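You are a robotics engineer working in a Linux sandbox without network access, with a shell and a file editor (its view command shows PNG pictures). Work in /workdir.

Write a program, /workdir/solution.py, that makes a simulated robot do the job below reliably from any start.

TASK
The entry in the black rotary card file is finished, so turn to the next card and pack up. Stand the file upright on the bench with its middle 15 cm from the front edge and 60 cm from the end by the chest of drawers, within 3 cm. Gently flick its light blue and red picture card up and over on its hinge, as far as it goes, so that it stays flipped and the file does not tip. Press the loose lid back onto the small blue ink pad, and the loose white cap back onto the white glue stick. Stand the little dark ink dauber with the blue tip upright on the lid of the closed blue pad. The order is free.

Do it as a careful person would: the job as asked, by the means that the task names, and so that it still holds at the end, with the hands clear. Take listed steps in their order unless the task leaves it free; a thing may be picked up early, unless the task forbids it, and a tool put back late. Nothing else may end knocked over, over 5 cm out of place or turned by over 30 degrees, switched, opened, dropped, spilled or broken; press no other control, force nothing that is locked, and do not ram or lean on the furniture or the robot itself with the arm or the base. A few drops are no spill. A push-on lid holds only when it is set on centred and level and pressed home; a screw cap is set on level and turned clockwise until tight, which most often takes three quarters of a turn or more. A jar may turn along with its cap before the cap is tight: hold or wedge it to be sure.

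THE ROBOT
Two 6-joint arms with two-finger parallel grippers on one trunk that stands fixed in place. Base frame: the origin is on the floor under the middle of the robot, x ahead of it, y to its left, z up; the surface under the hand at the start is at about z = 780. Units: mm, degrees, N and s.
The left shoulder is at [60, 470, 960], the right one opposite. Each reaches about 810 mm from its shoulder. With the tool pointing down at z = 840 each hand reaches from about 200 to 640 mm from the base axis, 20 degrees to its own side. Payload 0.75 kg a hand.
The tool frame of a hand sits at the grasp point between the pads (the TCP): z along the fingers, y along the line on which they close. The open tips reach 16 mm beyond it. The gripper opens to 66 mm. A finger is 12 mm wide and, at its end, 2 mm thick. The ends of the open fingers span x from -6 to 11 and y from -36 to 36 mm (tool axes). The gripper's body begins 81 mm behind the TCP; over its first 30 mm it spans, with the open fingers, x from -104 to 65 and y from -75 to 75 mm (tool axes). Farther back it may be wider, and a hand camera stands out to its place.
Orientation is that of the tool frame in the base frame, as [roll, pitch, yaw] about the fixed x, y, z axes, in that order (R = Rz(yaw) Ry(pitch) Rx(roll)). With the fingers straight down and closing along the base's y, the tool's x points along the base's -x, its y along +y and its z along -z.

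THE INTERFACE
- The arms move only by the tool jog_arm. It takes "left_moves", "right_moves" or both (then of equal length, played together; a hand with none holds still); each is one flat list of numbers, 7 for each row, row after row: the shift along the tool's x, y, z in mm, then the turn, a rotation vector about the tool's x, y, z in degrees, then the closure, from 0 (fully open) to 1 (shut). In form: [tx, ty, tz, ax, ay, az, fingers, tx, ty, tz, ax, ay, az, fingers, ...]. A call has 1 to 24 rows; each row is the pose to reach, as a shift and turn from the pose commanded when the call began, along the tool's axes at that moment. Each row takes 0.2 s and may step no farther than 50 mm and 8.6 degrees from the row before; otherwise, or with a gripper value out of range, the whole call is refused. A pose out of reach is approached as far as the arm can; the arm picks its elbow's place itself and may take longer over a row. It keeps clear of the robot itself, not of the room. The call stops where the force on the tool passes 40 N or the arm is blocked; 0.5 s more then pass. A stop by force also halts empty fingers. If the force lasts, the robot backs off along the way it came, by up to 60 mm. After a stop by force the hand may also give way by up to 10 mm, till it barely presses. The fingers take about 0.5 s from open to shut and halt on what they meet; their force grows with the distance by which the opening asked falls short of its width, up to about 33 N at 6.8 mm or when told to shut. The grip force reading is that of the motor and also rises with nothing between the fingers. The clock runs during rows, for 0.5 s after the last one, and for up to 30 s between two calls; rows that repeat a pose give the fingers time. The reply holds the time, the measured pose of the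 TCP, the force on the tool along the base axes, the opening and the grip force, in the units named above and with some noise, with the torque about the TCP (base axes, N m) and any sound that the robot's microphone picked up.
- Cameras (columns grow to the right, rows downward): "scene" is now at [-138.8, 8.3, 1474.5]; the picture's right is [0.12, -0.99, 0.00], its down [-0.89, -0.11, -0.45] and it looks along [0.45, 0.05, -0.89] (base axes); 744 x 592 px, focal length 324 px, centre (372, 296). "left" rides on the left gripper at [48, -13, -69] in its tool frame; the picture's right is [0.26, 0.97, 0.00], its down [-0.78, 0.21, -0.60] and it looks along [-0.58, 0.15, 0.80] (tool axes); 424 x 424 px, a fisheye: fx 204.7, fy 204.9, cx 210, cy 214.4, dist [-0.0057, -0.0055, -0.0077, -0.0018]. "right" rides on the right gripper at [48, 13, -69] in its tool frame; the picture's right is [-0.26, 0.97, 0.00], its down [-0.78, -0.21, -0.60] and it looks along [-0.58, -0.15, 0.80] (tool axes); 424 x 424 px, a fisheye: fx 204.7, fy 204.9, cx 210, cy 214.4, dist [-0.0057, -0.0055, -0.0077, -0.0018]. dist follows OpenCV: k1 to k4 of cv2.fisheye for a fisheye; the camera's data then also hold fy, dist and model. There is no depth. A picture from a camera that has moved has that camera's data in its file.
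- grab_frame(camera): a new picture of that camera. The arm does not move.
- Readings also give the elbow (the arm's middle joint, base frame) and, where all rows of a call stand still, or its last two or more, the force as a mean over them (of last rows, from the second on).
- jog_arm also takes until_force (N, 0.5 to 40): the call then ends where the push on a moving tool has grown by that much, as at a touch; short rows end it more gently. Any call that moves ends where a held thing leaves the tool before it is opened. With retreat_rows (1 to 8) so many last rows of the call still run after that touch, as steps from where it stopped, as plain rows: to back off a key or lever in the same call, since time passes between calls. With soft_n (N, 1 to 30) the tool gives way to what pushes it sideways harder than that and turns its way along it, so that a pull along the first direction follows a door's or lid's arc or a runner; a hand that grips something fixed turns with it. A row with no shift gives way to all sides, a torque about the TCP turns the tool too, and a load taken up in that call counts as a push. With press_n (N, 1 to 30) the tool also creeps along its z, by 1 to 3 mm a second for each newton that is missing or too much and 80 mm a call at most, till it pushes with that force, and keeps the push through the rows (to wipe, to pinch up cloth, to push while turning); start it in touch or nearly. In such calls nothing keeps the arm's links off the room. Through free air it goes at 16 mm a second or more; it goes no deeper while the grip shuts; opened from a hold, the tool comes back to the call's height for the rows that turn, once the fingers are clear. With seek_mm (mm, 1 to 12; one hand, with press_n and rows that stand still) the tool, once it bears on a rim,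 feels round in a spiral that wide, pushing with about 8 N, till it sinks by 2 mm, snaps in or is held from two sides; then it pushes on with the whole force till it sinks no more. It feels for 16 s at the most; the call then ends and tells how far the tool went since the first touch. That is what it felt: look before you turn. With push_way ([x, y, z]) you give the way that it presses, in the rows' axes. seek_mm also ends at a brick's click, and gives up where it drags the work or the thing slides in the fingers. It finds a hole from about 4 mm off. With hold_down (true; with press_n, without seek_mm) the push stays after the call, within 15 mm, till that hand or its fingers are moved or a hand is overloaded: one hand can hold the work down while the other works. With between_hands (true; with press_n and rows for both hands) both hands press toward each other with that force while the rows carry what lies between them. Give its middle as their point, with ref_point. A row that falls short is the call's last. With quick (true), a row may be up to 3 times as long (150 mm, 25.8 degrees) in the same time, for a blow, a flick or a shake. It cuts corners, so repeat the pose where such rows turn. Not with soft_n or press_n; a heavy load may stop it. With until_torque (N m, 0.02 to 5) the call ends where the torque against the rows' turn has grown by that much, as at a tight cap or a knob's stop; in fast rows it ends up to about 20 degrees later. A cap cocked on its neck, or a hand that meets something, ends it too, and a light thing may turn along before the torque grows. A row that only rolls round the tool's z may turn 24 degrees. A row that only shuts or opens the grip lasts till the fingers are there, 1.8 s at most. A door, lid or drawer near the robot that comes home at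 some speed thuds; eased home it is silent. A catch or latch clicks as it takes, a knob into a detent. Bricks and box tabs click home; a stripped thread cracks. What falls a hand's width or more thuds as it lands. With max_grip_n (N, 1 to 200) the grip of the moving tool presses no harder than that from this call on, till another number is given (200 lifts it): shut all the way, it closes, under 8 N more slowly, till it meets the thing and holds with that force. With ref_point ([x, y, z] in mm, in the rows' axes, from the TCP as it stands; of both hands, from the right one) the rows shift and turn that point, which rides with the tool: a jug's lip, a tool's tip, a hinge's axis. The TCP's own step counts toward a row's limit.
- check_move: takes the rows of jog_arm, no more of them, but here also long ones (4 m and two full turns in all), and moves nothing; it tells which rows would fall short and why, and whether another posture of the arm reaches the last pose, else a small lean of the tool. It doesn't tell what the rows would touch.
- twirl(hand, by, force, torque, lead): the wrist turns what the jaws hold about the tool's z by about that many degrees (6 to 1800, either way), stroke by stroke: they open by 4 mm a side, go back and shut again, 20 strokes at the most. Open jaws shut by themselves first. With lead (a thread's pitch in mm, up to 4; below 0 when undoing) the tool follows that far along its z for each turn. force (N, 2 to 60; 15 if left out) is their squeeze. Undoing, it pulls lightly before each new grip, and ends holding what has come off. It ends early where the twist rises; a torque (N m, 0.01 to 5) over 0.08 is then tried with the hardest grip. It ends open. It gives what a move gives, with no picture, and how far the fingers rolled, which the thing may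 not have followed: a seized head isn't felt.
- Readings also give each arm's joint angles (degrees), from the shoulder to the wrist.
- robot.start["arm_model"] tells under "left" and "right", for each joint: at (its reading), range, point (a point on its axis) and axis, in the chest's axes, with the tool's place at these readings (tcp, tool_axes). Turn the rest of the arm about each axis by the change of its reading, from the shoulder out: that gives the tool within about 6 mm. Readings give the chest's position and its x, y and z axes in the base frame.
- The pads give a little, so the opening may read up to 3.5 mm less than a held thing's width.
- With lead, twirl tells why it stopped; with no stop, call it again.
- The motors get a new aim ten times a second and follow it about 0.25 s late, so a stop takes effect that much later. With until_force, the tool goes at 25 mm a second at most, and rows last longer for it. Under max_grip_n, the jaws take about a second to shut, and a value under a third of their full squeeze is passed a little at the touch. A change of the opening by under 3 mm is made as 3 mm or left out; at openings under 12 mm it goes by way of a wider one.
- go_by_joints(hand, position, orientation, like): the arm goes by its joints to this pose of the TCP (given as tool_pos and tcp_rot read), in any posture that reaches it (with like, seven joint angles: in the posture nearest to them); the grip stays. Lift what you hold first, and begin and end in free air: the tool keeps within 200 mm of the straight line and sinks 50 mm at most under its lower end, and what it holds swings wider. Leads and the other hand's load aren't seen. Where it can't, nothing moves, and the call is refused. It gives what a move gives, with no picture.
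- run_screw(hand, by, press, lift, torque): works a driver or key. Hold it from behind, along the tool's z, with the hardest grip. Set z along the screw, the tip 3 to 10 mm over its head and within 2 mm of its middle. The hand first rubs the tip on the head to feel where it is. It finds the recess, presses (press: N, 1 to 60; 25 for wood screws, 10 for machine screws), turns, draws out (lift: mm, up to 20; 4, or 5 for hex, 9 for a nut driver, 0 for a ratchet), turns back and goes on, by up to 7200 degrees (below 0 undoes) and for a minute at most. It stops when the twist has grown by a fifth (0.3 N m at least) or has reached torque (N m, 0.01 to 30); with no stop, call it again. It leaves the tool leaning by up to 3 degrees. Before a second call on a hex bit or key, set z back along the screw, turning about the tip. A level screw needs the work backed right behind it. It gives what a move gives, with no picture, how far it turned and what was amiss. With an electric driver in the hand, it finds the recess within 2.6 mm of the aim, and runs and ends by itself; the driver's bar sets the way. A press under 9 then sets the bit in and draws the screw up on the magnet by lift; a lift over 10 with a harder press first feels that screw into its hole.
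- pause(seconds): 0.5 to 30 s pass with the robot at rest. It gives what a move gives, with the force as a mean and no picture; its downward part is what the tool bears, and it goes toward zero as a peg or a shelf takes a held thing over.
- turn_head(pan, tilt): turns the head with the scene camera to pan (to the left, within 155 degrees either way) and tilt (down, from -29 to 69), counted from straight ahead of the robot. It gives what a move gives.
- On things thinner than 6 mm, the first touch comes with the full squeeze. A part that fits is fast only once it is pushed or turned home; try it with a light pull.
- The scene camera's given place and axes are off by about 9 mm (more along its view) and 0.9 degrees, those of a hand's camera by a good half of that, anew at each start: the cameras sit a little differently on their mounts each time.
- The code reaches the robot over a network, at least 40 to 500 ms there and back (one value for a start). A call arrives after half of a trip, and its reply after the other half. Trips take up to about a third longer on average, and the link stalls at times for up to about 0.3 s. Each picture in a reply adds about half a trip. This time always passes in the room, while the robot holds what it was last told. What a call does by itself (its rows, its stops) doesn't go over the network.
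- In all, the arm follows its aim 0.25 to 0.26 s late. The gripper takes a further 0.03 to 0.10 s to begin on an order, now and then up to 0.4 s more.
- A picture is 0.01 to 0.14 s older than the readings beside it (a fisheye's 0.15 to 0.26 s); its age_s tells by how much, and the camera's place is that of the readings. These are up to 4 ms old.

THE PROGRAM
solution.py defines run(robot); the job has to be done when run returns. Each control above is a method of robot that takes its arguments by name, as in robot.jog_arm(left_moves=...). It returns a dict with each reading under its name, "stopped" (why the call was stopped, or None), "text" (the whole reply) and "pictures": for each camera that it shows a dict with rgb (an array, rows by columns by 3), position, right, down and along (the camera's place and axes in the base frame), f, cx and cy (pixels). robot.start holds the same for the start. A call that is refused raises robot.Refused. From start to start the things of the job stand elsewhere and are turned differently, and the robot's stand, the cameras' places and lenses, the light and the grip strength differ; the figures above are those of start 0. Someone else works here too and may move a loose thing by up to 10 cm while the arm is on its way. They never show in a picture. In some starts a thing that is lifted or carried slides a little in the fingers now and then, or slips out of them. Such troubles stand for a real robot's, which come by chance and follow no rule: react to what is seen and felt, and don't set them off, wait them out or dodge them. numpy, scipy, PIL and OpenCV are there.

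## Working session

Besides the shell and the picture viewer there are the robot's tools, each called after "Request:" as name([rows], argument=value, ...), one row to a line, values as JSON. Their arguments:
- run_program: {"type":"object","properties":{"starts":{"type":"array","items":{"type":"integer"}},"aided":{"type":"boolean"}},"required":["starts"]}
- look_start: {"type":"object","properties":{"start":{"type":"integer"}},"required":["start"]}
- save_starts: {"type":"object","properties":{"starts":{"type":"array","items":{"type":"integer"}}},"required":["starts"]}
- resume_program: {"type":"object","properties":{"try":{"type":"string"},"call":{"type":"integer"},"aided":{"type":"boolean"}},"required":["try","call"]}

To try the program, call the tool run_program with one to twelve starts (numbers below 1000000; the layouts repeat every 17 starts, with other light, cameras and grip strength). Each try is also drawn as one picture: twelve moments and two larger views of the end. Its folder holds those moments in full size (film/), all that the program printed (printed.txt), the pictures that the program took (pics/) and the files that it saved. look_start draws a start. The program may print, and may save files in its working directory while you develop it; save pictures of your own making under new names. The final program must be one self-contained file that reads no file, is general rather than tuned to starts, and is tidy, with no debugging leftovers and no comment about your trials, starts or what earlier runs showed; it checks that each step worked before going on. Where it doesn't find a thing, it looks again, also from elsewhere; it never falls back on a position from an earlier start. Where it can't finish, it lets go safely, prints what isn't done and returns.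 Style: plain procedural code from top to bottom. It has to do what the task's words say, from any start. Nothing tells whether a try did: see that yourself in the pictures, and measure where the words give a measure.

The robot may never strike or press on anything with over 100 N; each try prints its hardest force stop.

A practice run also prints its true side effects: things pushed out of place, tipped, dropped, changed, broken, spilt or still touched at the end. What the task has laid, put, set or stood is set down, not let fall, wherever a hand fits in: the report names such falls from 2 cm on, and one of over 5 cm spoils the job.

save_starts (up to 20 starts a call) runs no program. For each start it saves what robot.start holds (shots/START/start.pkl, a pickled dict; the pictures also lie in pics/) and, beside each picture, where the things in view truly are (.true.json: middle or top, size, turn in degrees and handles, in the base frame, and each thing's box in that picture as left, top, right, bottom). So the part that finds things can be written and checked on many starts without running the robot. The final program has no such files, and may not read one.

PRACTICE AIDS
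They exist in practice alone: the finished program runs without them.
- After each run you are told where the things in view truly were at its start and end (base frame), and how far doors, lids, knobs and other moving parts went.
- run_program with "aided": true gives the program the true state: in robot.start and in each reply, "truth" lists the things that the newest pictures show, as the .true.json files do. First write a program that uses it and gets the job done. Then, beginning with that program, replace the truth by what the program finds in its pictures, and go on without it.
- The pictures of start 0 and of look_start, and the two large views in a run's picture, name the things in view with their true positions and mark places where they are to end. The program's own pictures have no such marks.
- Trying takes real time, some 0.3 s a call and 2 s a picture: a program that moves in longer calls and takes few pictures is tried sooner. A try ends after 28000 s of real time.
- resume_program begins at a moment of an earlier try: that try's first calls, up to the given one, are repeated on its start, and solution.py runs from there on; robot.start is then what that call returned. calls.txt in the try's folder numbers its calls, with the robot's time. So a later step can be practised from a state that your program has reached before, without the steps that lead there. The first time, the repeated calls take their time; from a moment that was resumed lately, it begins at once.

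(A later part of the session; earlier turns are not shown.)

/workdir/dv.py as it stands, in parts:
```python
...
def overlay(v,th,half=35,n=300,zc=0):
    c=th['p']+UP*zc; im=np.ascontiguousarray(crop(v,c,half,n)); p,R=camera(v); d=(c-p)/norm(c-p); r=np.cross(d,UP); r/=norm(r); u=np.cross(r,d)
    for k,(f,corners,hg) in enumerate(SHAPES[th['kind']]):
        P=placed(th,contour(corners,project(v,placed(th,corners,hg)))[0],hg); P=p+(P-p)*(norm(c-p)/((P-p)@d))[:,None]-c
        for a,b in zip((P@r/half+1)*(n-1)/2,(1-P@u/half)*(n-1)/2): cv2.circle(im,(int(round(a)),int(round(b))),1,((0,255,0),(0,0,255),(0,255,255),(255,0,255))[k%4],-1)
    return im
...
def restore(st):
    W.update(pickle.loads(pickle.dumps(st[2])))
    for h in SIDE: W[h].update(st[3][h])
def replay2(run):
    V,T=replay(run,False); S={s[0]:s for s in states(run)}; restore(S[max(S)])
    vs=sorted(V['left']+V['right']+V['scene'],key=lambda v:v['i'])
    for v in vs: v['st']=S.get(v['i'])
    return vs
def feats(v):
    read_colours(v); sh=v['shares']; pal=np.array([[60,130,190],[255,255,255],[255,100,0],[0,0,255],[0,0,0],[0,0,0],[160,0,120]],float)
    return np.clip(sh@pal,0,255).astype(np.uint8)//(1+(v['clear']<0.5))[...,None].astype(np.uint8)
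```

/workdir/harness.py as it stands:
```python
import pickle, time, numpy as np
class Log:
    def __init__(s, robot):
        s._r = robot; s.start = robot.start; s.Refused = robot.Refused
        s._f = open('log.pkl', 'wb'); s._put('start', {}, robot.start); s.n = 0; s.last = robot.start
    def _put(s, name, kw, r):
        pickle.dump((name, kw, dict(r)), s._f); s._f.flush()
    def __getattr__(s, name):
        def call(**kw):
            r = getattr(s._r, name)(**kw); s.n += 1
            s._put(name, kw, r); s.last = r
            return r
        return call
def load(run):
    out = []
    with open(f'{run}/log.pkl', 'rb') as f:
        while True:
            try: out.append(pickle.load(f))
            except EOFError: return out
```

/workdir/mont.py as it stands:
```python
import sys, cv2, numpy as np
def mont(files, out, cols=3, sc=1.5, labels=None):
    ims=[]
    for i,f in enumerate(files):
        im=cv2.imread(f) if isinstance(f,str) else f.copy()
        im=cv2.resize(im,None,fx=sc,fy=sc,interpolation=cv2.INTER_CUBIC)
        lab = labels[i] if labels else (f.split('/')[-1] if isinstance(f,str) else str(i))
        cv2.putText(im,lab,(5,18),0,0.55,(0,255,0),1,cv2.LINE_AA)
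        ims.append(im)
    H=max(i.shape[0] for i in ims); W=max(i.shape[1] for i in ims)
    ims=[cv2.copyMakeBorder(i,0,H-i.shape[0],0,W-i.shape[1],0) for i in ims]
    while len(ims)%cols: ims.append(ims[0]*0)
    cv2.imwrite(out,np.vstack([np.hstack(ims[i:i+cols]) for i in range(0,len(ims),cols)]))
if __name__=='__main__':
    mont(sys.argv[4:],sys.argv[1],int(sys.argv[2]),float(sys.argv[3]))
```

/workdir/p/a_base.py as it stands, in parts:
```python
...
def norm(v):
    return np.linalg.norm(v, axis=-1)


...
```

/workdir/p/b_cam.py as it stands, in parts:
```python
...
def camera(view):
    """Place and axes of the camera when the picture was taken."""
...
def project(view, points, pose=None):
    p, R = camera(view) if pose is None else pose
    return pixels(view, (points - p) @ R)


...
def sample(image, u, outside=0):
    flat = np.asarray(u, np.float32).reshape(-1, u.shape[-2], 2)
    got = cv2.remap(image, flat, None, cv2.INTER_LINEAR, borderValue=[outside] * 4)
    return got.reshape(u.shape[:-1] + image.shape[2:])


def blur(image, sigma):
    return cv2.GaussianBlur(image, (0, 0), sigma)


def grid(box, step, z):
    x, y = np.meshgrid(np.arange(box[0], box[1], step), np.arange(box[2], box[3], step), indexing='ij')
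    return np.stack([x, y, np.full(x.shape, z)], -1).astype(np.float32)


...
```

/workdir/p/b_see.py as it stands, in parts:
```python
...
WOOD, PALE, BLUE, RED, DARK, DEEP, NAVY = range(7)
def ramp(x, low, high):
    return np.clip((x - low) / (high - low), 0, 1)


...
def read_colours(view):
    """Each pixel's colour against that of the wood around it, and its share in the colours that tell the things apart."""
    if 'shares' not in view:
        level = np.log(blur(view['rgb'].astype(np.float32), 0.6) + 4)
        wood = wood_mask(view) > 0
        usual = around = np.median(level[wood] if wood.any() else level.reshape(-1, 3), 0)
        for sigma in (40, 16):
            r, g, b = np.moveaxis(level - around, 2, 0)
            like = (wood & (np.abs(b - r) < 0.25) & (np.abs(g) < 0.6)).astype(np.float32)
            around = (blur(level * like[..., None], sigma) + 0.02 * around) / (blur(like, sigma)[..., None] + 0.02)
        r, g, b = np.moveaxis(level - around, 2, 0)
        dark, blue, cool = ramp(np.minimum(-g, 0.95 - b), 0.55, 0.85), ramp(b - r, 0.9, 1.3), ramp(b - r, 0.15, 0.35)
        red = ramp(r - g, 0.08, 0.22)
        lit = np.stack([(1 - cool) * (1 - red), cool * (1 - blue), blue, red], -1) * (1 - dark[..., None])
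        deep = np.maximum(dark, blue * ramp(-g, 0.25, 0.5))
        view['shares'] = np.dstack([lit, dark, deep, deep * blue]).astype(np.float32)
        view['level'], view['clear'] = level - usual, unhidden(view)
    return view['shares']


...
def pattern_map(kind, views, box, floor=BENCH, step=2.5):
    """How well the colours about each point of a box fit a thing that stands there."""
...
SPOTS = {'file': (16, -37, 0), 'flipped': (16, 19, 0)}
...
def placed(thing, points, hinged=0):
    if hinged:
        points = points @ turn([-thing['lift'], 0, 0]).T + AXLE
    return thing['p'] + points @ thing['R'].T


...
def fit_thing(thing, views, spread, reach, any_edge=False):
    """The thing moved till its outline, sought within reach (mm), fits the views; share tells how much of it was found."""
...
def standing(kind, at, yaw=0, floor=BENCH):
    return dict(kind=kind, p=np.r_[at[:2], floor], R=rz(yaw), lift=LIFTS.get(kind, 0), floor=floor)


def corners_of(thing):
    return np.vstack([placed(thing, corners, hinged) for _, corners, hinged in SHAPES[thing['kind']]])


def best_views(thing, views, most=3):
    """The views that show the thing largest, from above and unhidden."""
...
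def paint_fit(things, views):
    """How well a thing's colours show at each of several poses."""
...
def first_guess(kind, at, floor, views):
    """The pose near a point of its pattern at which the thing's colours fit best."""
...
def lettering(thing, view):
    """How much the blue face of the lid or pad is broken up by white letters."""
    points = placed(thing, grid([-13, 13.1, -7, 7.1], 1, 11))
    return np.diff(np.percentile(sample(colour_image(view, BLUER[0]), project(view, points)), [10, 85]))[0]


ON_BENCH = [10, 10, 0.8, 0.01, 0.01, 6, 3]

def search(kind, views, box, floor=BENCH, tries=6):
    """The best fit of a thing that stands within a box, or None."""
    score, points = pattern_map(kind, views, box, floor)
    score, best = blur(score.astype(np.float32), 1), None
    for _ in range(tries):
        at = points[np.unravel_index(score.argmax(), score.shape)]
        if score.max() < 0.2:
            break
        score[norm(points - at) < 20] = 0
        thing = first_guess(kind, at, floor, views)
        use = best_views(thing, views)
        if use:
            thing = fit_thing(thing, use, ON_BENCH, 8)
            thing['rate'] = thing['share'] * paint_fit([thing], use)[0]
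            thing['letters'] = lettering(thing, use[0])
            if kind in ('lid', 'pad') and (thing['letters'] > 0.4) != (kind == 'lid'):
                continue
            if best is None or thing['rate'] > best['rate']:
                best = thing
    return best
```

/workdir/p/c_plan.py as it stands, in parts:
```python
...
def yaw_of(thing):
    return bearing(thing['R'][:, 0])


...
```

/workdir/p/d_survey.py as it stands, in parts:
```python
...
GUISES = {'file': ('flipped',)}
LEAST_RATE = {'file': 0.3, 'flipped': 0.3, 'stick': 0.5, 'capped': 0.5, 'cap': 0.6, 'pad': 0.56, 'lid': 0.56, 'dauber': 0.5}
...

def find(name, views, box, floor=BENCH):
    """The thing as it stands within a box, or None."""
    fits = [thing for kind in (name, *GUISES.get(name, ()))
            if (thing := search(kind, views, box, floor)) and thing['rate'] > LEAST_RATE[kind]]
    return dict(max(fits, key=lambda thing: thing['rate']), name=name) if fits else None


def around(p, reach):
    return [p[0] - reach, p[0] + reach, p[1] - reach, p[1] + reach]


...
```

```bash
cd /workdir; cat > t63.py <<'E'
from dv import *
ims=[]
for run,name,i0,i1 in (('runs/012_start63','capped',113,120),('runs/012_start64','lid',144,167)):
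    vs=replay2(run)
    for v in [v for v in vs if i0<=v['i']<=i1 and v['st']][:6]:
        restore(v['st']); h=v['hand']; th=W['things'][name]
        if W[h]['held']: v['held']=W[h]['held']
        t=search(name,[v],around(th['p'],15),th['floor'])
        sc=pattern_map(name,[v],around(th['p'],15),th['floor'])[0].max()
        print(run,v['i'],'pattern %.2f'%sc,t and (t['p'],t['share'],t['rate'],t['letters']),lettering(th,v),len(best_views(th,[v])))
        ims+= [cv2.resize(v['rgb'][...,::-1],(300,300)),cv2.resize(feats(v),(300,300)),overlay(v,t or th,70 if name=='capped' else 35,zc=60*(name=='capped'))]
        if len(ims)%9==0 and name=='capped': break
im=np.vstack([np.hstack(ims[k:k+3]) for k in range(0,min(len(ims),18),3)])
cv2.imwrite('v/a.png',np.hstack([im[:900],im[900:1800]]) if len(im)>=1800 else im)
E
python t63.py
```

```text
runs/012_start63 115 pattern 0.84 (array([ 574.95, -168.79,  780.06]), np.float64(0.4777777777777778), np.float64(0.4274183391053), np.float64(0.05775743126869204)) 0.06408885717391966 1
runs/012_start63 117 pattern 0.77 (array([ 574.56, -169.14,  780.04]), np.float64(0.4383561643835616), np.float64(0.38423027452752406), np.float64(0.060667628049850486)) 0.06368730068206785 1
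runs/012_start63 119 pattern 0.71 (array([ 576.20, -168.83,  780.24]), np.float64(0.4444444444444444), np.float64(0.441512716159899), np.float64(0.046436536312103316)) 0.05100107192993164 1
runs/012_start64 145 pattern 0.00 None 0.18039284944534306 0
runs/012_start64 148 pattern 0.92 None 0.3737336874008179 1
runs/012_start64 150 pattern 0.92 None 0.33509633541107164 1
runs/012_start64 155 pattern 0.93 None 0.3964121103286744 1
runs/012_start64 157 pattern 0.91 (array([ 533.86,  150.52,  788.05]), np.float64(1.0), np.float64(0.9409666260083516), np.float64(0.452779793739319)) 0.43858532905578596 0
runs/012_start64 161 pattern 0.92 (array([ 525.53,  136.84,  788.00]), np.float64(0.14457831325301204), np.float64(0.03963071754179805), np.float64(1.1843077600002287)) 0.2908058881759643 0
```

View /workdir/v/a.png

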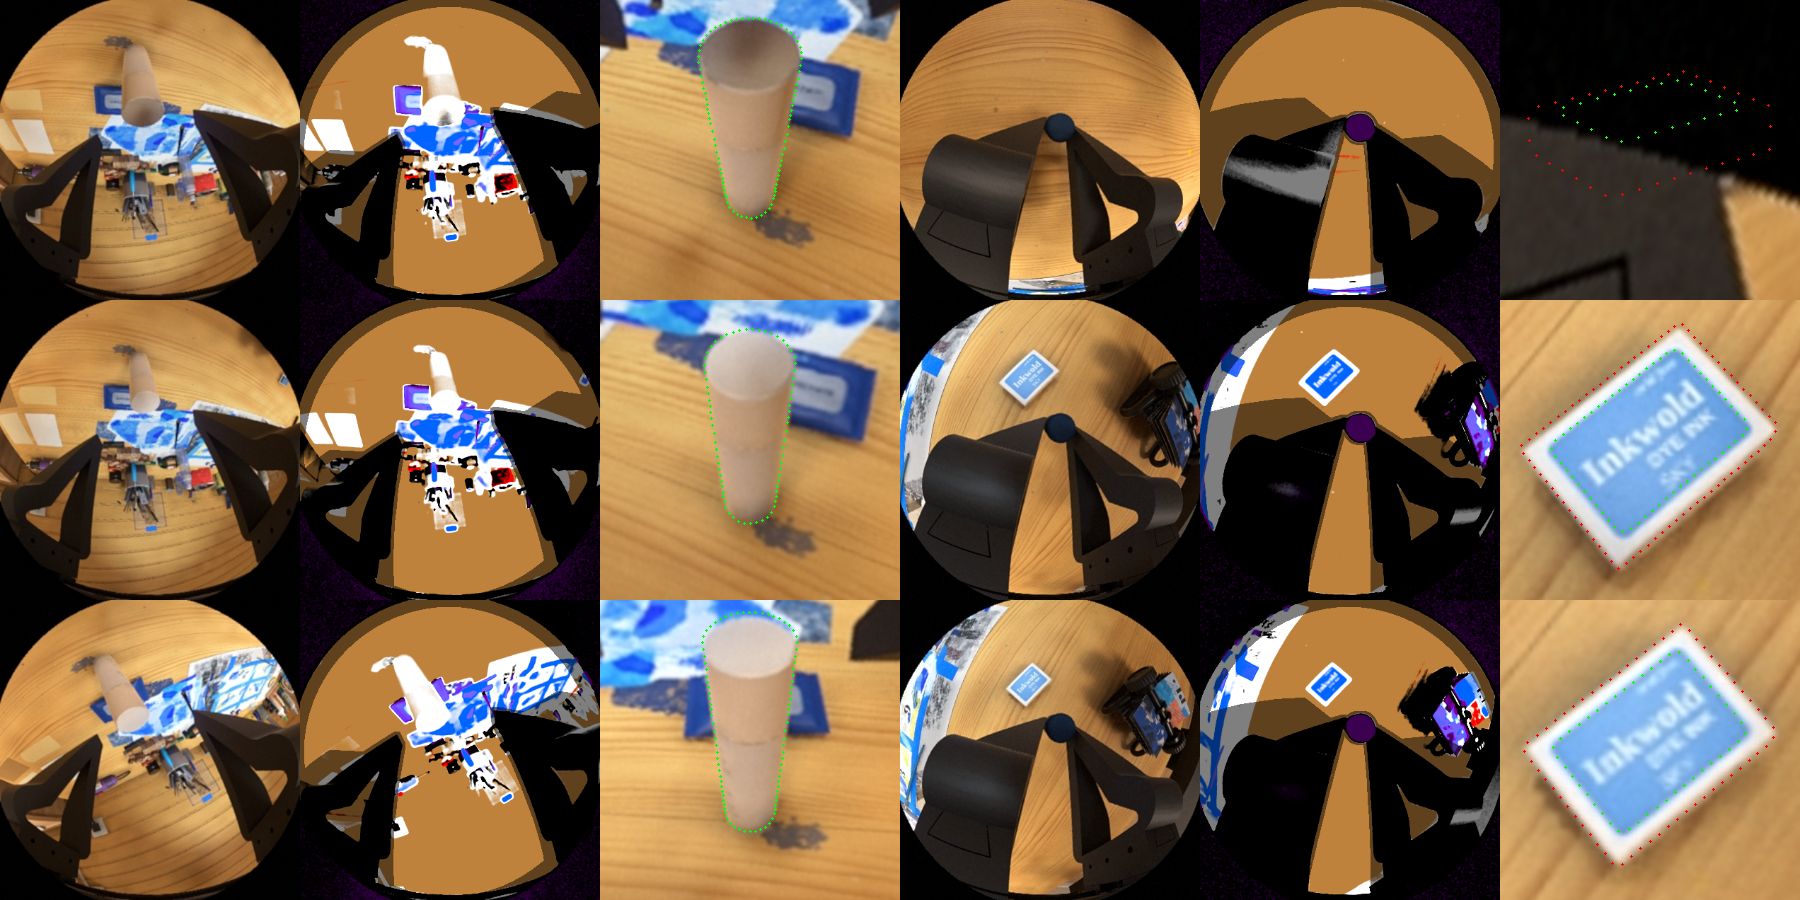

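```bash
cd /workdir; cat > t64.py <<'E'
from dv import *
out=[]
for run in sorted(glob.glob('runs/01[012]_*')):
    try: vs=replay2(run)
    except Exception as e: print(run,e); continue
    last={}
    for v in vs:
        if not v['st'] or v['hand']=='scene': continue
        st=v['st']
        if not st[2]['things']:
            # survey view: use first state with things
            st=next((w['st'] for w in vs if w['st'] and w['st'][2]['things']),None)
            if st is None: continue
        restore(st); h=v['hand']
        if W[h]['held'] and st is v['st']: v['held']=W[h]['held']
        for name in ('lid','pad'):
            th=W['things'].get(name)
            if not th or norm(camera(v)[0]-th['p'])>330: continue
            d=W['things'].get('dauber')
            if d and norm(d['p']-th['p'])<25: continue
            if not best_views(th,[v]): continue
            t=fit_thing(th,[v],ON_BENCH,8)
            rate=t['share']*paint_fit([t],[v])[0]
            if rate<0.56: continue
            o=fit_thing(dict(t,kind='pad' if name=='lid' else 'lid'),[v],ON_BENCH,8); ro=o['share']*paint_fit([o],[v])[0]
            u=project(v,placed(t,grid([-13,13.1,-7,7.1],1,11)))
            u2=project(v,placed(o,grid([-13,13.1,-7,7.1],1,11)))
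            out.append(dict(run=run,i=v['i'],name=name,rate=rate,ro=ro,d=norm(camera(v)[0]-th['p']),lv=sample(v['level'],u),lv2=sample(v['level'],u2),clear=sample(v['clear'],u),rgb=sample(v['rgb'],u),floor=t['floor']))
    pickle.dump(out,open('let.pkl','wb'))
print(len(out))
E
time python t64.py
```

```text
640
real	3m0.847s
user	2m59.004s
sys	0m1.486s
```

```bash
cd /workdir; cat > t65.py <<'E'
import pickle,numpy as np
np.set_printoptions(precision=2,suppress=True,linewidth=200)
O=pickle.load(open('let.pkl','rb'))
def pr(f,nm):
    print(nm)
    for lo,hi in((0,160),(160,230),(230,330)):
        for n in('lid','pad'):
            x=[f(o) for o in O if o['name']==n and lo<o['d']<=hi and o['clear'].min()>0.9]
            print('  ',n,lo,len(x),np.percentile(x,[0,1,5,50,95,99,100]))
b=lambda o,k='lv':o[k]@np.array([-1,0,1.])
pr(lambda o:np.diff(np.percentile(b(o),[10,85]))[0],'now')
pr(lambda o:np.diff(np.percentile(b(o,'lv2'),[10,85]))[0],'now, other fit')
pr(lambda o:np.diff(np.percentile(o['lv'][...,0],[20,95]))[0],'red')
pr(lambda o:np.median(b(o)),'blue')
pr(lambda o:np.median(o['lv'][...,1]),'green')
pr(lambda o:o['rate']-o['ro'],'rate diff')
E
python t65.py
```

```text
now
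   lid 0 141 [0.37 0.43 0.6  0.81 0.97 0.99 1.01]
   pad 0 39 [0.02 0.03 0.03 0.04 0.06 0.08 0.09]
   lid 160 17 [0.33 0.36 0.48 0.67 0.73 0.74 0.75]
   pad 160 30 [0.02 0.02 0.02 0.05 0.08 0.09 0.1 ]
   lid 230 160 [0.25 0.3  0.37 0.55 0.69 0.72 0.73]
   pad 230 209 [0.02 0.02 0.03 0.04 0.07 0.08 0.12]
now, other fit
   lid 0 141 [0.37 0.45 0.57 0.83 0.98 1.01 1.02]
   pad 0 39 [0.02 0.03 0.03 0.05 0.06 0.08 0.09]
   lid 160 17 [0.33 0.36 0.49 0.68 0.74 0.74 0.75]
   pad 160 30 [0.02 0.02 0.02 0.05 0.25 0.34 0.38]
   lid 230 160 [0.27 0.34 0.37 0.52 0.7  0.74 0.74]
   pad 230 209 [0.02 0.02 0.03 0.05 0.17 0.25 0.29]
red
   lid 0 141 [0.44 0.5  0.71 0.95 1.17 1.23 1.29]
   pad 0 39 [0.04 0.04 0.04 0.07 0.23 0.35 0.37]
   lid 160 17 [0.38 0.41 0.54 0.74 0.84 0.84 0.84]
   pad 160 30 [0.04 0.04 0.05 0.09 0.22 0.27 0.28]
   lid 230 160 [0.35 0.38 0.45 0.65 0.78 0.83 0.84]
   pad 230 209 [0.03 0.03 0.04 0.07 0.12 0.13 0.14]
blue
   lid 0 141 [1.23 1.26 1.35 1.56 1.71 1.78 1.79]
   pad 0 39 [1.44 1.45 1.63 1.87 1.98 1.99 1.99]
   lid 160 17 [1.37 1.37 1.38 1.46 1.64 1.64 1.64]
   pad 160 30 [1.52 1.52 1.53 1.68 1.88 1.98 2.02]
   lid 230 160 [1.17 1.22 1.27 1.43 1.52 1.56 1.58]
   pad 230 209 [1.5  1.56 1.63 1.84 1.98 2.03 2.06]
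green
   lid 0 141 [-0.58 -0.57 -0.51 -0.21  0.04  0.14  0.25]
   pad 0 39 [-0.73 -0.66 -0.52 -0.35 -0.14 -0.01  0.01]
   lid 160 17 [-0.18 -0.17 -0.17 -0.03  0.18  0.27  0.3 ]
   pad 160 30 [-0.5  -0.5  -0.49 -0.05  0.04  0.05  0.05]
   lid 230 160 [-0.33 -0.32 -0.28 -0.07  0.12  0.17  0.23]
   pad 230 209 [-0.56 -0.51 -0.43 -0.14  0.11  0.17  0.22]
rate diff
   lid 0 141 [0.13 0.16 0.18 0.33 0.51 0.59 0.69]
   pad 0 39 [-0.02 -0.01  0.    0.16  0.25  0.34  0.39]
   lid 160 17 [-0.04 -0.02  0.07  0.17  0.28  0.29  0.29]
   pad 160 30 [-0.14 -0.12 -0.06  0.24  0.46  0.47  0.47]
   lid 230 160 [-0.08 -0.01  0.03  0.14  0.3   0.37  0.39]
   pad 230 209 [-0.15 -0.03 -0.    0.15  0.34  0.44  0.52]
```

```bash
cd /workdir; cat >> t65.py <<'E'
print('-----')
for ax,ay,q in((2,2,(10,90)),(3,3,(10,90)),(3,2,(15,90)),(4,3,(10,90))):
  for k in('lv','lv2'):
    pr(lambda o:np.diff(np.percentile(b(o,k)[ax:-ax,ay:-ay],q))[0],str((ax,ay,q,k)))
E
python t65.py | sed -n '/-----/,$p'
```

```text
-----
(2, 2, (10, 90), 'lv')
   lid 0 141 [0.37 0.42 0.59 0.82 1.   1.02 1.04]
   pad 0 39 [0.03 0.03 0.03 0.05 0.06 0.07 0.08]
   lid 160 17 [0.34 0.36 0.48 0.61 0.67 0.69 0.7 ]
   pad 160 30 [0.02 0.02 0.02 0.05 0.08 0.08 0.08]
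   lid 230 160 [0.21 0.25 0.33 0.48 0.64 0.68 0.69]
   pad 230 209 [0.02 0.02 0.02 0.04 0.06 0.07 0.1 ]
(2, 2, (10, 90), 'lv2')
   lid 0 141 [0.37 0.46 0.57 0.84 1.   1.03 1.04]
   pad 0 39 [0.03 0.03 0.03 0.05 0.06 0.07 0.07]
   lid 160 17 [0.34 0.36 0.47 0.64 0.72 0.72 0.72]
   pad 160 30 [0.01 0.01 0.02 0.05 0.1  0.17 0.2 ]
   lid 230 160 [0.24 0.28 0.32 0.45 0.64 0.7  0.7 ]
   pad 230 209 [0.02 0.02 0.03 0.04 0.09 0.12 0.15]
(3, 3, (10, 90), 'lv')
   lid 0 141 [0.33 0.4  0.55 0.75 0.95 0.97 1.  ]
   pad 0 39 [0.03 0.03 0.03 0.04 0.06 0.06 0.06]
   lid 160 17 [0.29 0.31 0.41 0.48 0.56 0.59 0.59]
   pad 160 30 [0.01 0.01 0.01 0.04 0.07 0.08 0.08]
   lid 230 160 [0.17 0.2  0.25 0.38 0.51 0.55 0.59]
   pad 230 209 [0.02 0.02 0.02 0.04 0.06 0.07 0.09]
(3, 3, (10, 90), 'lv2')
   lid 0 141 [0.37 0.43 0.55 0.81 0.99 1.01 1.02]
   pad 0 39 [0.02 0.02 0.03 0.04 0.06 0.06 0.06]
   lid 160 17 [0.29 0.31 0.39 0.51 0.65 0.66 0.67]
   pad 160 30 [0.01 0.01 0.01 0.04 0.08 0.12 0.13]
   lid 230 160 [0.2  0.21 0.25 0.36 0.54 0.57 0.63]
   pad 230 209 [0.02 0.02 0.02 0.04 0.07 0.08 0.11]
(3, 2, (15, 90), 'lv')
   lid 0 141 [0.34 0.4  0.55 0.78 0.95 0.97 1.  ]
   pad 0 39 [0.02 0.02 0.03 0.04 0.06 0.06 0.06]
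   lid 160 17 [0.3  0.33 0.44 0.57 0.64 0.65 0.65]
   pad 160 30 [0.01 0.01 0.01 0.04 0.07 0.07 0.07]
   lid 230 160 [0.19 0.23 0.3  0.45 0.61 0.63 0.64]
   pad 230 209 [0.02 0.02 0.02 0.04 0.06 0.06 0.08]
(3, 2, (15, 90), 'lv2')
   lid 0 141 [0.35 0.44 0.54 0.8  0.96 0.98 1.  ]
   pad 0 39 [0.02 0.02 0.03 0.04 0.06 0.06 0.06]
   lid 160 17 [0.31 0.34 0.45 0.61 0.68 0.69 0.69]
   pad 160 30 [0.01 0.01 0.01 0.04 0.07 0.09 0.1 ]
   lid 230 160 [0.23 0.24 0.29 0.42 0.61 0.66 0.67]
   pad 230 209 [0.02 0.02 0.02 0.04 0.06 0.07 0.1 ]
(4, 3, (10, 90), 'lv')
   lid 0 141 [0.33 0.4  0.53 0.73 0.93 0.97 0.98]
   pad 0 39 [0.02 0.02 0.03 0.04 0.06 0.06 0.06]
   lid 160 17 [0.28 0.3  0.38 0.46 0.54 0.57 0.58]
   pad 160 30 [0.01 0.01 0.01 0.04 0.07 0.07 0.07]
   lid 230 160 [0.17 0.2  0.24 0.36 0.5  0.54 0.56]
   pad 230 209 [0.01 0.02 0.02 0.04 0.06 0.07 0.08]
(4, 3, (10, 90), 'lv2')
   lid 0 141 [0.36 0.44 0.54 0.79 0.99 1.01 1.02]
   pad 0 39 [0.02 0.02 0.03 0.04 0.06 0.06 0.06]
   lid 160 17 [0.29 0.31 0.38 0.51 0.64 0.65 0.66]
   pad 160 30 [0.01 0.01 0.01 0.04 0.07 0.1  0.11]
   lid 230 160 [0.2  0.2  0.24 0.35 0.53 0.57 0.62]
   pad 230 209 [0.02 0.02 0.02 0.04 0.06 0.08 0.09]
```

```bash
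cd /workdir; python - <<'E'
import re
s=open('p/b_see.py').read()
s=s.replace("grid([-13, 13.1, -7, 7.1], 1, 11)","grid([-10, 10.1, -5, 5.1], 1, 11)").replace("[10, 85]))[0]","[15, 90]))[0]")
s=s.replace("""            thing['letters'] = lettering(thing, use[0])
            if kind in ('lid', 'pad') and (thing['letters'] > 0.4) != (kind == 'lid'):""","""            if kind in ('lid', 'pad') and (lettering(thing, use[0]) > 0.15) != (kind == 'lid'):""")
open('p/b_see.py','w').write(s)
E
cat > t66.py <<'E'
from dv import *
out=[]
for run in sorted(glob.glob('runs/01[12]_*'))[int(sys.argv[1])::2]:
    try: vs=replay2(run)
    except Exception as e: print(run,e); continue
    for v in vs:
        if not v['st'] or v['hand']=='scene': continue
        st=v['st']
        if not st[2]['things']:
            st=next((w['st'] for w in vs if w['st'] and w['st'][2]['things']),None)
            if st is None: continue
        restore(st); h=v['hand']
        if W[h]['held'] and st is v['st']: v['held']=W[h]['held']
        for name,th in W['things'].items():
            if norm(camera(v)[0]-corners_of(th).mean(0))>260 or not best_views(th,[v]): continue
            d=W['things'].get('dauber')
            if name=='lid' and d and norm(d['p']-th['p'])<25: continue
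            t=search(th['kind'],[v],around(placed(th,np.array(SPOTS.get(th['kind'],(0,0,0)))),15),th['floor'])
            r=dict(run=run,i=v['i'],kind=th['kind'],d=norm(camera(v)[0]-corners_of(th).mean(0)),clear=sample(v['clear'],project(v,corners_of(th))).mean(),rate=0,any=0,paint=0,off=0)
            if t:
                a=fit_thing(t,[v],[2,2,1.2,.01,.01,2,2],3,True)
                r.update(rate=t['rate'],paint=t['rate']/max(t['share'],1e-3),any=a['share'],off=norm(t['p']-th['p']))
            out.append(r)
pickle.dump(out,open(f'rate{sys.argv[1]}.pkl','wb'))
E
(OMP_NUM_THREADS=1 python t66.py 0 & OMP_NUM_THREADS=1 python t66.py 1; wait)
cat > t67.py <<'E'
import pickle,numpy as np
np.set_printoptions(precision=2,suppress=True,linewidth=200)
O=pickle.load(open('rate0.pkl','rb'))+pickle.load(open('rate1.pkl','rb'))
for k in sorted({o['kind'] for o in O}):
    X=[o for o in O if o['kind']==k and o['clear']>0.93]
    q=[0,1,3,10,50]
    print(k,len(X),'rate',np.percentile([o['rate'] for o in X],q),'any',np.percentile([o['any']*o['paint'] for o in X],q),'paint',np.percentile([o['paint'] for o in X],q))
    for o in sorted(X,key=lambda o:o['rate'])[:4]: print('     ',o['run'][5:],o['i'],np.array([o[x] for x in('d','rate','any','paint','off')]))
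E
python t67.py
```

```text
cap 124 rate [0.   0.13 0.36 0.69 0.96] any [0.   0.18 0.63 0.8  0.94] paint [0.   0.65 0.94 1.   1.  ]
      011_start52 166 [180.46   0.     0.     0.     0.  ]
      011_start60 324 [97.82  0.11  0.25  0.6   4.86]
      011_start52 164 [146.49   0.2    0.34   0.86   7.31]
      011_start60 328 [132.58   0.27   0.75   0.81  10.74]
capped 17 rate [0.   0.06 0.17 0.37 0.67] any [0.   0.09 0.27 0.61 0.82] paint [0.   0.11 0.34 0.8  0.99]
      012_start63 125 [223.51   0.     0.     0.     0.  ]
      012_start63 121 [157.62   0.35   0.74   0.95   1.02]
      012_start63 117 [194.64   0.38   0.65   0.88   0.66]
      012_start63 115 [144.88   0.43   0.72   0.89   0.6 ]
dauber 169 rate [0.   0.   0.45 0.65 0.97] any [0.   0.   0.69 0.9  1.  ] paint [0.   0.   0.98 1.   1.  ]
      012_start66 121 [91.33  0.    0.    0.    0.  ]
      012_start66 123 [88.26  0.    0.    0.    0.  ]
      012_start66 133 [66.97  0.    0.    0.    0.  ]
      012_start66 135 [81.81  0.    0.    0.    0.  ]
file 132 rate [0.   0.16 0.35 0.43 0.52] any [0.   0.29 0.47 0.54 0.63] paint [0.   0.6  0.78 0.83 0.93]
      011_start57 62 [118.83   0.     0.     0.     0.  ]
      011_start56 14 [218.93   0.11   0.41   0.56  12.34]
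      012_start65 71 [139.55   0.27   0.54   0.79   1.13]
      011_start61 65 [133.26   0.34   0.6    0.79   0.6 ]
flipped 17 rate [0.39 0.39 0.39 0.41 0.51] any [0.48 0.49 0.49 0.51 0.57] paint [0.66 0.69 0.75 0.84 0.95]
      012_start63 145 [219.82   0.39   0.74   0.66   2.03]
      012_start64 150 [205.47   0.39   0.67   0.84   1.54]
      011_start59 87 [168.9    0.42   0.64   0.93   1.38]
      012_start65 94 [167.55   0.44   0.54   0.95   2.07]
lid 159 rate [0.07 0.26 0.5  0.74 0.86] any [0.12 0.26 0.62 0.73 0.85] paint [0.37 0.54 0.8  0.84 0.9 ]
      012_start77 148 [116.97   0.07   0.33   0.37   4.69]
      011_start53 77 [110.65   0.09   0.27   0.5    4.73]
      012_start65 60 [254.76   0.38   0.62   0.57   4.42]
      012_start65 48 [209.53   0.4    0.71   0.59   4.77]
pad 82 rate [0.   0.   0.06 0.62 0.78] any [0.   0.   0.07 0.56 0.78] paint [0.   0.   0.17 0.81 0.9 ]
      012_start74 69 [245.8   0.    0.    0.    0. ]
      011_start57 96 [216.33   0.     0.     0.     0.  ]
      011_start57 104 [246.73   0.     0.     0.     0.  ]
      011_start57 238 [156.8    0.15   0.34   0.72   4.8 ]
stick 99 rate [0.54 0.56 0.58 0.63 0.88] any [0.58 0.66 0.69 0.74 0.89] paint [0.76 0.78 0.88 0.93 1.  ]
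      012_start63 14 [205.63   0.54   0.8    1.     0.92]
      011_start52 14 [207.73   0.56   0.9    0.76   0.44]
      012_start77 94 [156.31   0.57   0.81   0.91   2.79]
      011_start60 118 [157.27   0.58   0.78   0.97   1.34]
```

```bash
cd /workdir; cat > t68.py <<'E'
from dv import *
ims=[]
for run,name,i in (('012_start66','dauber',121),('012_start66','dauber',135),('012_start77','lid',148),('011_start53','lid',77),('012_start74','pad',69),('011_start57','pad',238),('012_start65','file',71),('011_start56','file',14)):
    vs=replay2('runs/'+run); v=next(v for v in vs if v['i']==i); st=v['st']
    if not st[2]['things']: st=next((w['st'] for w in vs if w['st'] and w['st'][2]['things']),None)
    restore(st); th=W['things'][name]; h=v['hand']
    if W[h]['held'] and st is v['st']: v['held']=W[h]['held']
    ims.append(np.vstack([cv2.resize(v['rgb'][...,::-1],(240,240)),cv2.resize(feats(v),(240,240)),overlay(v,th,70 if name=='file' else 35,240,zc=60*(name=='file'))]))
cv2.imwrite('v/a.png',np.hstack(ims))
E
python t68.py
```

```text
(no output)
```

View /workdir/v/a.png

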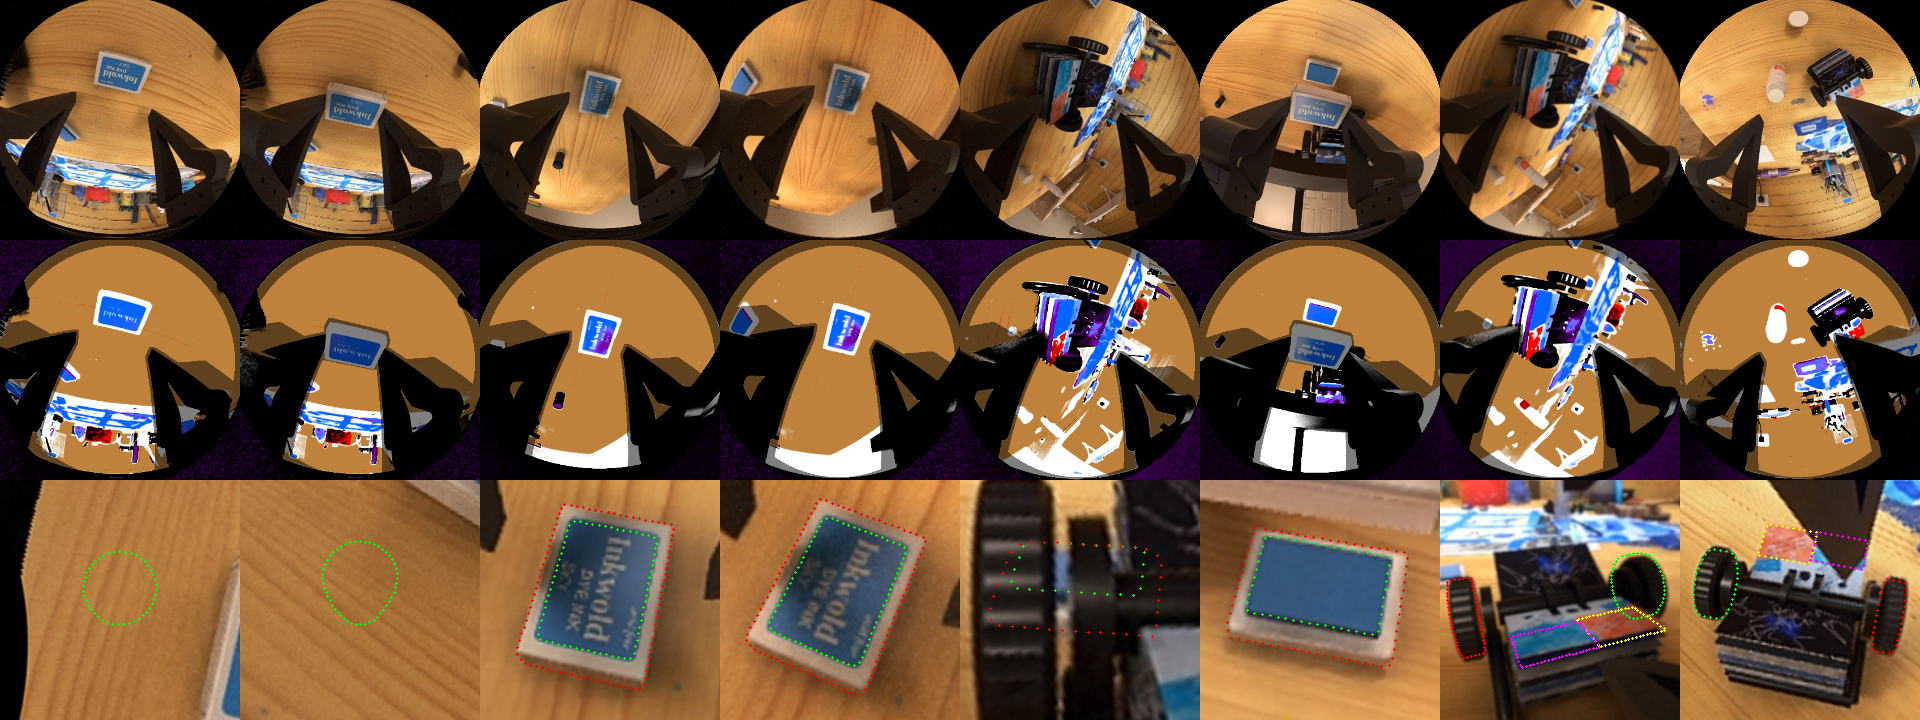

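```bash
cd /workdir; python - <<'E'
s=open('p/b_see.py').read()
old=s[s.index("def search(kind"):]
new='''def guesses(kind, views, box, floor, most=6):
    """Rough poses at the points of a box where a thing's pattern shows best."""
    score, points = pattern_map(kind, views, box, floor)
    score, found = blur(score.astype(np.float32), 1), []
    while len(found) < most and score.max() > 0.2:
        at = points[np.unravel_index(score.argmax(), score.shape)]
        score[norm(points - at) < 20] = 0
        found.append(first_guess(kind, at, floor, views))
    return found


def rated(thing, views):
    """The thing fitted to the views from a rough pose; rate tells how well its outline and colours show there."""
    views = best_views(thing, views)
    if not views:
        return dict(thing, rate=0)
    thing = fit_thing(thing, views, ON_BENCH, 8)
    if thing['kind'] in ('lid', 'pad') and (lettering(thing, views[0]) > 0.15) != (thing['kind'] == 'lid'):
        return dict(thing, rate=0)
    thing['any'] = fit_thing(thing, views, [2, 2, 1.2, 0.01, 0.01, 2, 2], 3, True)['share']
    thing['paint'] = paint_fit([thing], views)[0]
    return dict(thing, rate=thing['share'] * thing['paint'])
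'''
s=s.replace(old,new)
s=s.replace("""        deep = np.maximum(dark, blue * ramp(-g, 0.25, 0.5))
""","""        lit[..., BLUE] = np.maximum(lit[..., BLUE], ramp(b - r, 1.1, 1.4) * ramp(g, -1.3, -1))
        deep = np.maximum(dark, blue * ramp(-g, 0.25, 0.5))
""")
open('p/b_see.py','w').write(s)
s=open('p/d_survey.py').read()
old=s[s.index("def find(name"):s.index("def around(")]
new='''def find(name, views, box, floor=BENCH):
    """The thing as it stands within a box, or where it was last seen; or None."""
    known, fits = W['things'].get(name), []
    for kind in (name, *GUISES.get(name, ())):
        starts = guesses(kind, views, box, floor) + ([standing(kind, known['p'], yaw_of(known), floor)] if known else [])
        fits += [thing for start in starts if (thing := rated(start, views))['rate'] > LEAST_RATE[kind]]
    return dict(max(fits, key=lambda thing: thing['rate']), name=name) if fits else None


'''
s=s.replace(old,new)
open('p/d_survey.py','w').write(s)
E
cat > t69.py <<'E'
from dv import *
out=[]
def rec(run,i,mode,kind,th,vs,box,floor,known=False):
    st=guesses(kind,vs,box,floor)+([standing(kind,th['p'],yaw_of(th),floor)] if known else [])
    C=[rated(s,vs) for s in st]
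    out.append(dict(run=run,i=i,mode=mode,kind=kind,true=kind==th['kind'],clear=max(sample(v['clear'],project(v,corners_of(th))).mean() if 'clear' in v else 0 for v in vs),
      C=[(norm(c['p']-th['p']),c['share'],c['any'],c['paint'],*c['p'][:2]) for c in C if c['rate']]))
for run in sorted(glob.glob('runs/01[12]_*'))[int(sys.argv[1])::2]:
    vs=replay2(run)
    st0=next((w['st'] for w in vs if w['st'] and w['st'][2]['things']),None)
    restore(st0); sv=[v for v in vs if v['hand']!='scene'][:14]
    for name,th in list(W['things'].items()):
        for kind in (name,*GUISES.get(name,())): rec(run,0,'survey',kind,th,sv,np.add(W['free'],[0,40,0,0]),BENCH)
    for v in [v for v in vs if v['hand']!='scene'][14:]:
        if not v['st']: continue
        restore(v['st']); h=v['hand']
        if W[h]['held']: v['held']=W[h]['held']
        for name,th in list(W['things'].items()):
            if norm(camera(v)[0]-corners_of(th).mean(0))>260 or not best_views(th,[v]): continue
            d=W['things'].get('dauber')
            if name=='lid' and d and norm(d['p']-th['p'])<25: continue
            for kind in (name,*GUISES.get(name,())): rec(run,v['i'],'near',kind,th,[v],around(th['p'],150),th['floor'],True)
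pickle.dump(out,open(f'rate{sys.argv[1]}.pkl','wb'))
E
time (OMP_NUM_THREADS=1 python t69.py 0 & OMP_NUM_THREADS=1 python t69.py 1; wait)
```

```text
real	7m21.173s
user	13m52.475s
sys	0m2.418s
```

```bash
cd /workdir; cat > t67.py <<'E'
import pickle,numpy as np
np.set_printoptions(precision=2,suppress=True,linewidth=200)
O=pickle.load(open('rate0.pkl','rb'))+pickle.load(open('rate1.pkl','rb'))
F={'col':lambda c:c[1]*c[3],'mean':lambda c:(c[1]+c[2])/2*c[3]}
for k in sorted({o['kind'] for o in O}):
  for mode in ('survey','near'):
    X=[o for o in O if o['kind']==k and o['mode']==mode]
    if not X: continue
    print(k,mode,len(X))
    for nm,f in F.items():
        T=sorted((max([f(c) for c in o['C'] if c[0]<9]+[0]),o['run'][7:].replace('start',''),o['i']) for o in X if o['true'] and o['clear']>0.93)
        Fp=sorted(((max([f(c) for c in o['C'] if c[0]>=9 or not o['true']]+[0]),o['run'][7:].replace('start',''),o['i']) for o in X),reverse=True)
        print('  ',nm,'T',' '.join('%.2f(%s:%d)'%t for t in T[:7]),'| F',' '.join('%.2f(%s:%d)'%t for t in Fp[:7]))
E
python t67.py
```

```text
cap survey 24
   col T 0.88(2_74:0) 0.89(2_63:0) 0.93(1_60:0) 0.94(2_65:0) 0.95(1_50:0) 0.95(2_75:0) 0.95(2_77:0) | F 0.52(2_84:0) 0.52(2_67:0) 0.45(1_50:0) 0.44(1_55:0) 0.43(1_56:0) 0.42(1_58:0) 0.41(2_65:0)
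   mean T 0.87(2_74:0) 0.89(2_63:0) 0.93(2_75:0) 0.94(1_50:0) 0.94(1_53:0) 0.94(2_65:0) 0.95(2_66:0) | F 0.51(2_84:0) 0.48(1_55:0) 0.48(2_67:0) 0.46(1_58:0) 0.45(1_56:0) 0.44(2_65:0) 0.44(1_50:0)
cap near 95
   col T 0.00(1_60:326) 0.00(1_60:328) 0.00(1_60:330) 0.00(1_60:333) 0.11(1_60:324) 0.12(1_52:166) 0.22(1_52:164) | F 0.84(1_60:333) 0.70(1_60:330) 0.66(1_60:326) 0.51(1_60:336) 0.51(1_57:221) 0.48(1_60:150) 0.47(1_60:148)
   mean T 0.00(1_60:326) 0.00(1_60:328) 0.00(1_60:330) 0.00(1_60:333) 0.13(1_60:324) 0.19(1_52:166) 0.24(1_52:164) | F 0.81(1_60:333) 0.73(1_60:330) 0.72(1_60:326) 0.52(1_60:336) 0.51(1_57:221) 0.48(1_60:148) 0.48(1_57:183)
capped near 18
   col T 0.26(2_63:125) 0.35(2_63:121) 0.38(2_63:117) 0.43(2_63:115) 0.43(2_69:123) 0.44(2_63:119) 0.51(2_77:141) | F 0.22(2_67:114) 0.20(2_64:106) 0.18(2_63:117) 0.14(2_69:125) 0.14(2_63:119) 0.11(2_63:115) 0.10(2_63:121)
   mean T 0.34(2_63:125) 0.48(2_63:117) 0.53(2_69:123) 0.53(2_63:121) 0.54(2_63:115) 0.55(2_63:119) 0.57(2_77:141) | F 0.21(2_64:106) 0.20(2_67:114) 0.19(2_63:119) 0.18(2_63:117) 0.16(2_63:121) 0.13(2_63:115) 0.13(2_69:125)
dauber survey 24
   col T 0.83(1_61:0) 0.88(2_84:0) 0.89(2_70:0) 0.91(1_53:0) 0.92(2_69:0) 0.98(2_64:0) 1.00(1_50:0) | F 0.51(1_54:0) 0.47(1_59:0) 0.45(2_66:0) 0.42(2_75:0) 0.41(1_50:0) 0.40(2_67:0) 0.37(1_60:0)
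   mean T 0.92(1_61:0) 0.92(1_53:0) 0.93(2_70:0) 0.93(2_84:0) 0.96(2_69:0) 0.99(2_64:0) 1.00(1_50:0) | F 0.55(1_54:0) 0.50(1_59:0) 0.48(2_66:0) 0.44(2_62:0) 0.44(2_75:0) 0.41(1_50:0) 0.41(2_67:0)
dauber near 133
   col T 0.00(2_66:121) 0.00(2_66:123) 0.00(2_66:133) 0.00(2_66:135) 0.00(2_66:155) 0.52(2_69:142) 0.55(2_69:153) | F 1.00(2_66:155) 0.38(1_52:211) 0.24(2_75:115) 0.24(1_58:136) 0.21(2_77:148) 0.19(2_64:112) 0.19(2_77:146)
   mean T 0.00(2_66:121) 0.00(2_66:123) 0.00(2_66:133) 0.00(2_66:135) 0.00(2_66:155) 0.66(2_69:142) 0.71(2_69:153) | F 0.99(2_66:155) 0.38(1_52:211) 0.32(1_58:136) 0.30(2_75:115) 0.27(2_64:112) 0.27(2_77:148) 0.26(1_60:212)
file survey 24
   col T 0.47(2_69:0) 0.47(1_52:0) 0.50(1_54:0) 0.50(1_61:0) 0.51(2_65:0) 0.53(2_63:0) 0.53(2_62:0) | F 0.20(2_64:0) 0.00(2_84:0) 0.00(2_77:0) 0.00(2_75:0) 0.00(2_74:0) 0.00(2_70:0) 0.00(2_69:0)
   mean T 0.49(2_69:0) 0.54(1_61:0) 0.54(1_52:0) 0.56(2_65:0) 0.56(2_63:0) 0.56(1_54:0) 0.57(2_64:0) | F 0.26(2_64:0) 0.00(2_84:0) 0.00(2_77:0) 0.00(2_75:0) 0.00(2_74:0) 0.00(2_70:0) 0.00(2_69:0)
file near 157
   col T 0.01(1_57:62) 0.16(2_62:54) 0.35(2_84:68) 0.36(1_61:65) 0.37(2_74:37) 0.38(1_58:62) 0.39(2_70:98) | F 0.51(2_62:54) 0.47(1_57:62) 0.32(2_63:145) 0.29(1_60:339) 0.29(1_52:79) 0.27(1_58:80) 0.26(2_64:37)
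   mean T 0.02(1_57:62) 0.25(2_62:54) 0.43(1_61:65) 0.44(2_84:68) 0.46(2_84:64) 0.47(2_74:37) 0.47(1_58:62) | F 0.57(2_62:54) 0.53(1_57:62) 0.36(1_60:339) 0.36(1_52:79) 0.34(2_67:82) 0.34(2_62:105) 0.34(2_64:37)
flipped survey 24
   col T  | F 0.21(1_57:0) 0.21(2_74:0) 0.18(1_50:0) 0.17(2_62:0) 0.17(2_77:0) 0.17(1_60:0) 0.15(2_69:0)
   mean T  | F 0.24(1_50:0) 0.22(2_77:0) 0.22(1_57:0) 0.21(1_60:0) 0.21(2_62:0) 0.21(2_74:0) 0.20(1_52:0)
flipped near 157
   col T 0.39(2_63:145) 0.40(2_64:150) 0.42(1_59:87) 0.43(1_60:87) 0.45(2_65:94) 0.47(2_63:80) 0.47(2_64:161) | F 0.23(1_52:35) 0.22(2_62:105) 0.21(1_58:38) 0.21(2_65:60) 0.20(2_69:35) 0.20(2_77:38) 0.20(1_60:69)
   mean T 0.45(2_63:145) 0.47(1_60:87) 0.48(2_64:150) 0.48(2_65:94) 0.51(1_59:87) 0.53(1_56:79) 0.53(2_63:80) | F 0.28(2_62:105) 0.27(2_67:39) 0.25(1_52:35) 0.24(1_58:38) 0.24(1_60:69) 0.24(1_60:38) 0.24(2_69:37)
lid survey 24
   col T 0.73(2_84:0) 0.73(1_61:0) 0.78(2_69:0) 0.80(2_65:0) 0.81(2_77:0) 0.82(1_60:0) 0.85(1_58:0) | F 0.19(2_75:0) 0.18(2_74:0) 0.17(2_62:0) 0.16(1_56:0) 0.16(1_54:0) 0.15(2_65:0) 0.15(1_51:0)
   mean T 0.78(2_84:0) 0.82(2_77:0) 0.83(2_69:0) 0.83(1_60:0) 0.83(1_61:0) 0.87(2_67:0) 0.87(1_58:0) | F 0.21(2_69:0) 0.20(2_65:0) 0.20(2_66:0) 0.20(1_58:0) 0.19(1_54:0) 0.19(2_64:0) 0.19(1_52:0)
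lid near 138
   col T 0.40(2_65:48) 0.44(1_58:178) 0.52(1_53:107) 0.54(1_61:153) 0.56(1_51:155) 0.61(1_57:255) 0.64(2_65:60) | F 0.17(2_70:72) 0.16(1_52:185) 0.15(1_50:196) 0.15(1_58:180) 0.15(2_66:121) 0.14(2_64:150) 0.14(2_65:60)
   mean T 0.41(2_65:48) 0.57(1_61:153) 0.64(1_53:107) 0.64(1_57:255) 0.65(2_84:201) 0.66(1_51:155) 0.66(1_58:178) | F 0.20(2_64:150) 0.19(1_50:196) 0.19(1_52:185) 0.18(2_65:60) 0.18(2_67:156) 0.18(2_70:72) 0.17(2_66:121)
pad survey 24
   col T 0.59(2_77:0) 0.68(2_64:0) 0.69(1_60:0) 0.72(2_67:0) 0.72(1_54:0) 0.76(2_84:0) 0.77(1_50:0) | F 0.00(2_84:0) 0.00(2_77:0) 0.00(2_75:0) 0.00(2_74:0) 0.00(2_70:0) 0.00(2_69:0) 0.00(2_67:0)
   mean T 0.65(2_64:0) 0.66(2_77:0) 0.70(2_67:0) 0.70(1_60:0) 0.72(1_50:0) 0.73(1_56:0) 0.75(2_66:0) | F 0.00(2_84:0) 0.00(2_77:0) 0.00(2_75:0) 0.00(2_74:0) 0.00(2_70:0) 0.00(2_69:0) 0.00(2_67:0)
pad near 74
   col T 0.00(1_57:104) 0.00(2_74:69) 0.02(1_57:96) 0.27(2_75:36) 0.43(1_58:36) 0.55(2_70:153) 0.62(1_54:124) | F 0.00(2_84:176) 0.00(2_77:156) 0.00(2_75:124) 0.00(2_75:61) 0.00(2_75:36) 0.00(2_74:130) 0.00(2_74:127)
   mean T 0.00(1_57:104) 0.00(2_74:69) 0.03(1_57:96) 0.30(2_75:36) 0.42(1_58:36) 0.56(2_70:153) 0.63(1_55:108) | F 0.00(2_84:176) 0.00(2_77:156) 0.00(2_75:124) 0.00(2_75:61) 0.00(2_75:36) 0.00(2_74:130) 0.00(2_74:127)
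stick survey 24
   col T 0.58(2_63:0) 0.71(2_69:0) 0.73(1_52:0) 0.76(1_53:0) 0.79(2_65:0) 0.79(1_59:0) 0.82(2_62:0) | F 0.54(1_55:0) 0.52(2_67:0) 0.52(1_59:0) 0.51(2_75:0) 0.51(2_64:0) 0.51(1_58:0) 0.49(2_69:0)
   mean T 0.67(2_63:0) 0.74(2_69:0) 0.74(1_52:0) 0.77(1_53:0) 0.82(2_70:0) 0.82(2_62:0) 0.83(2_64:0) | F 0.55(1_55:0) 0.55(1_58:0) 0.55(1_59:0) 0.53(2_75:0) 0.53(2_64:0) 0.52(1_52:0) 0.52(2_70:0)
stick near 58
   col T 0.57(2_77:94) 0.58(1_60:118) 0.59(2_77:125) 0.61(1_60:164) 0.63(1_60:105) 0.63(1_60:303) 0.63(2_63:97) | F 0.29(1_53:154) 0.22(1_53:38) 0.20(1_57:37) 0.19(1_53:177) 0.18(1_53:186) 0.16(1_53:188) 0.14(1_53:179)
   mean T 0.65(1_53:38) 0.65(1_60:164) 0.66(2_77:94) 0.66(1_52:95) 0.66(1_60:278) 0.67(1_60:105) 0.67(1_60:118) | F 0.30(1_53:154) 0.27(1_53:38) 0.25(1_53:186) 0.24(1_57:37) 0.21(2_70:134) 0.20(1_53:188) 0.20(1_53:177)
```

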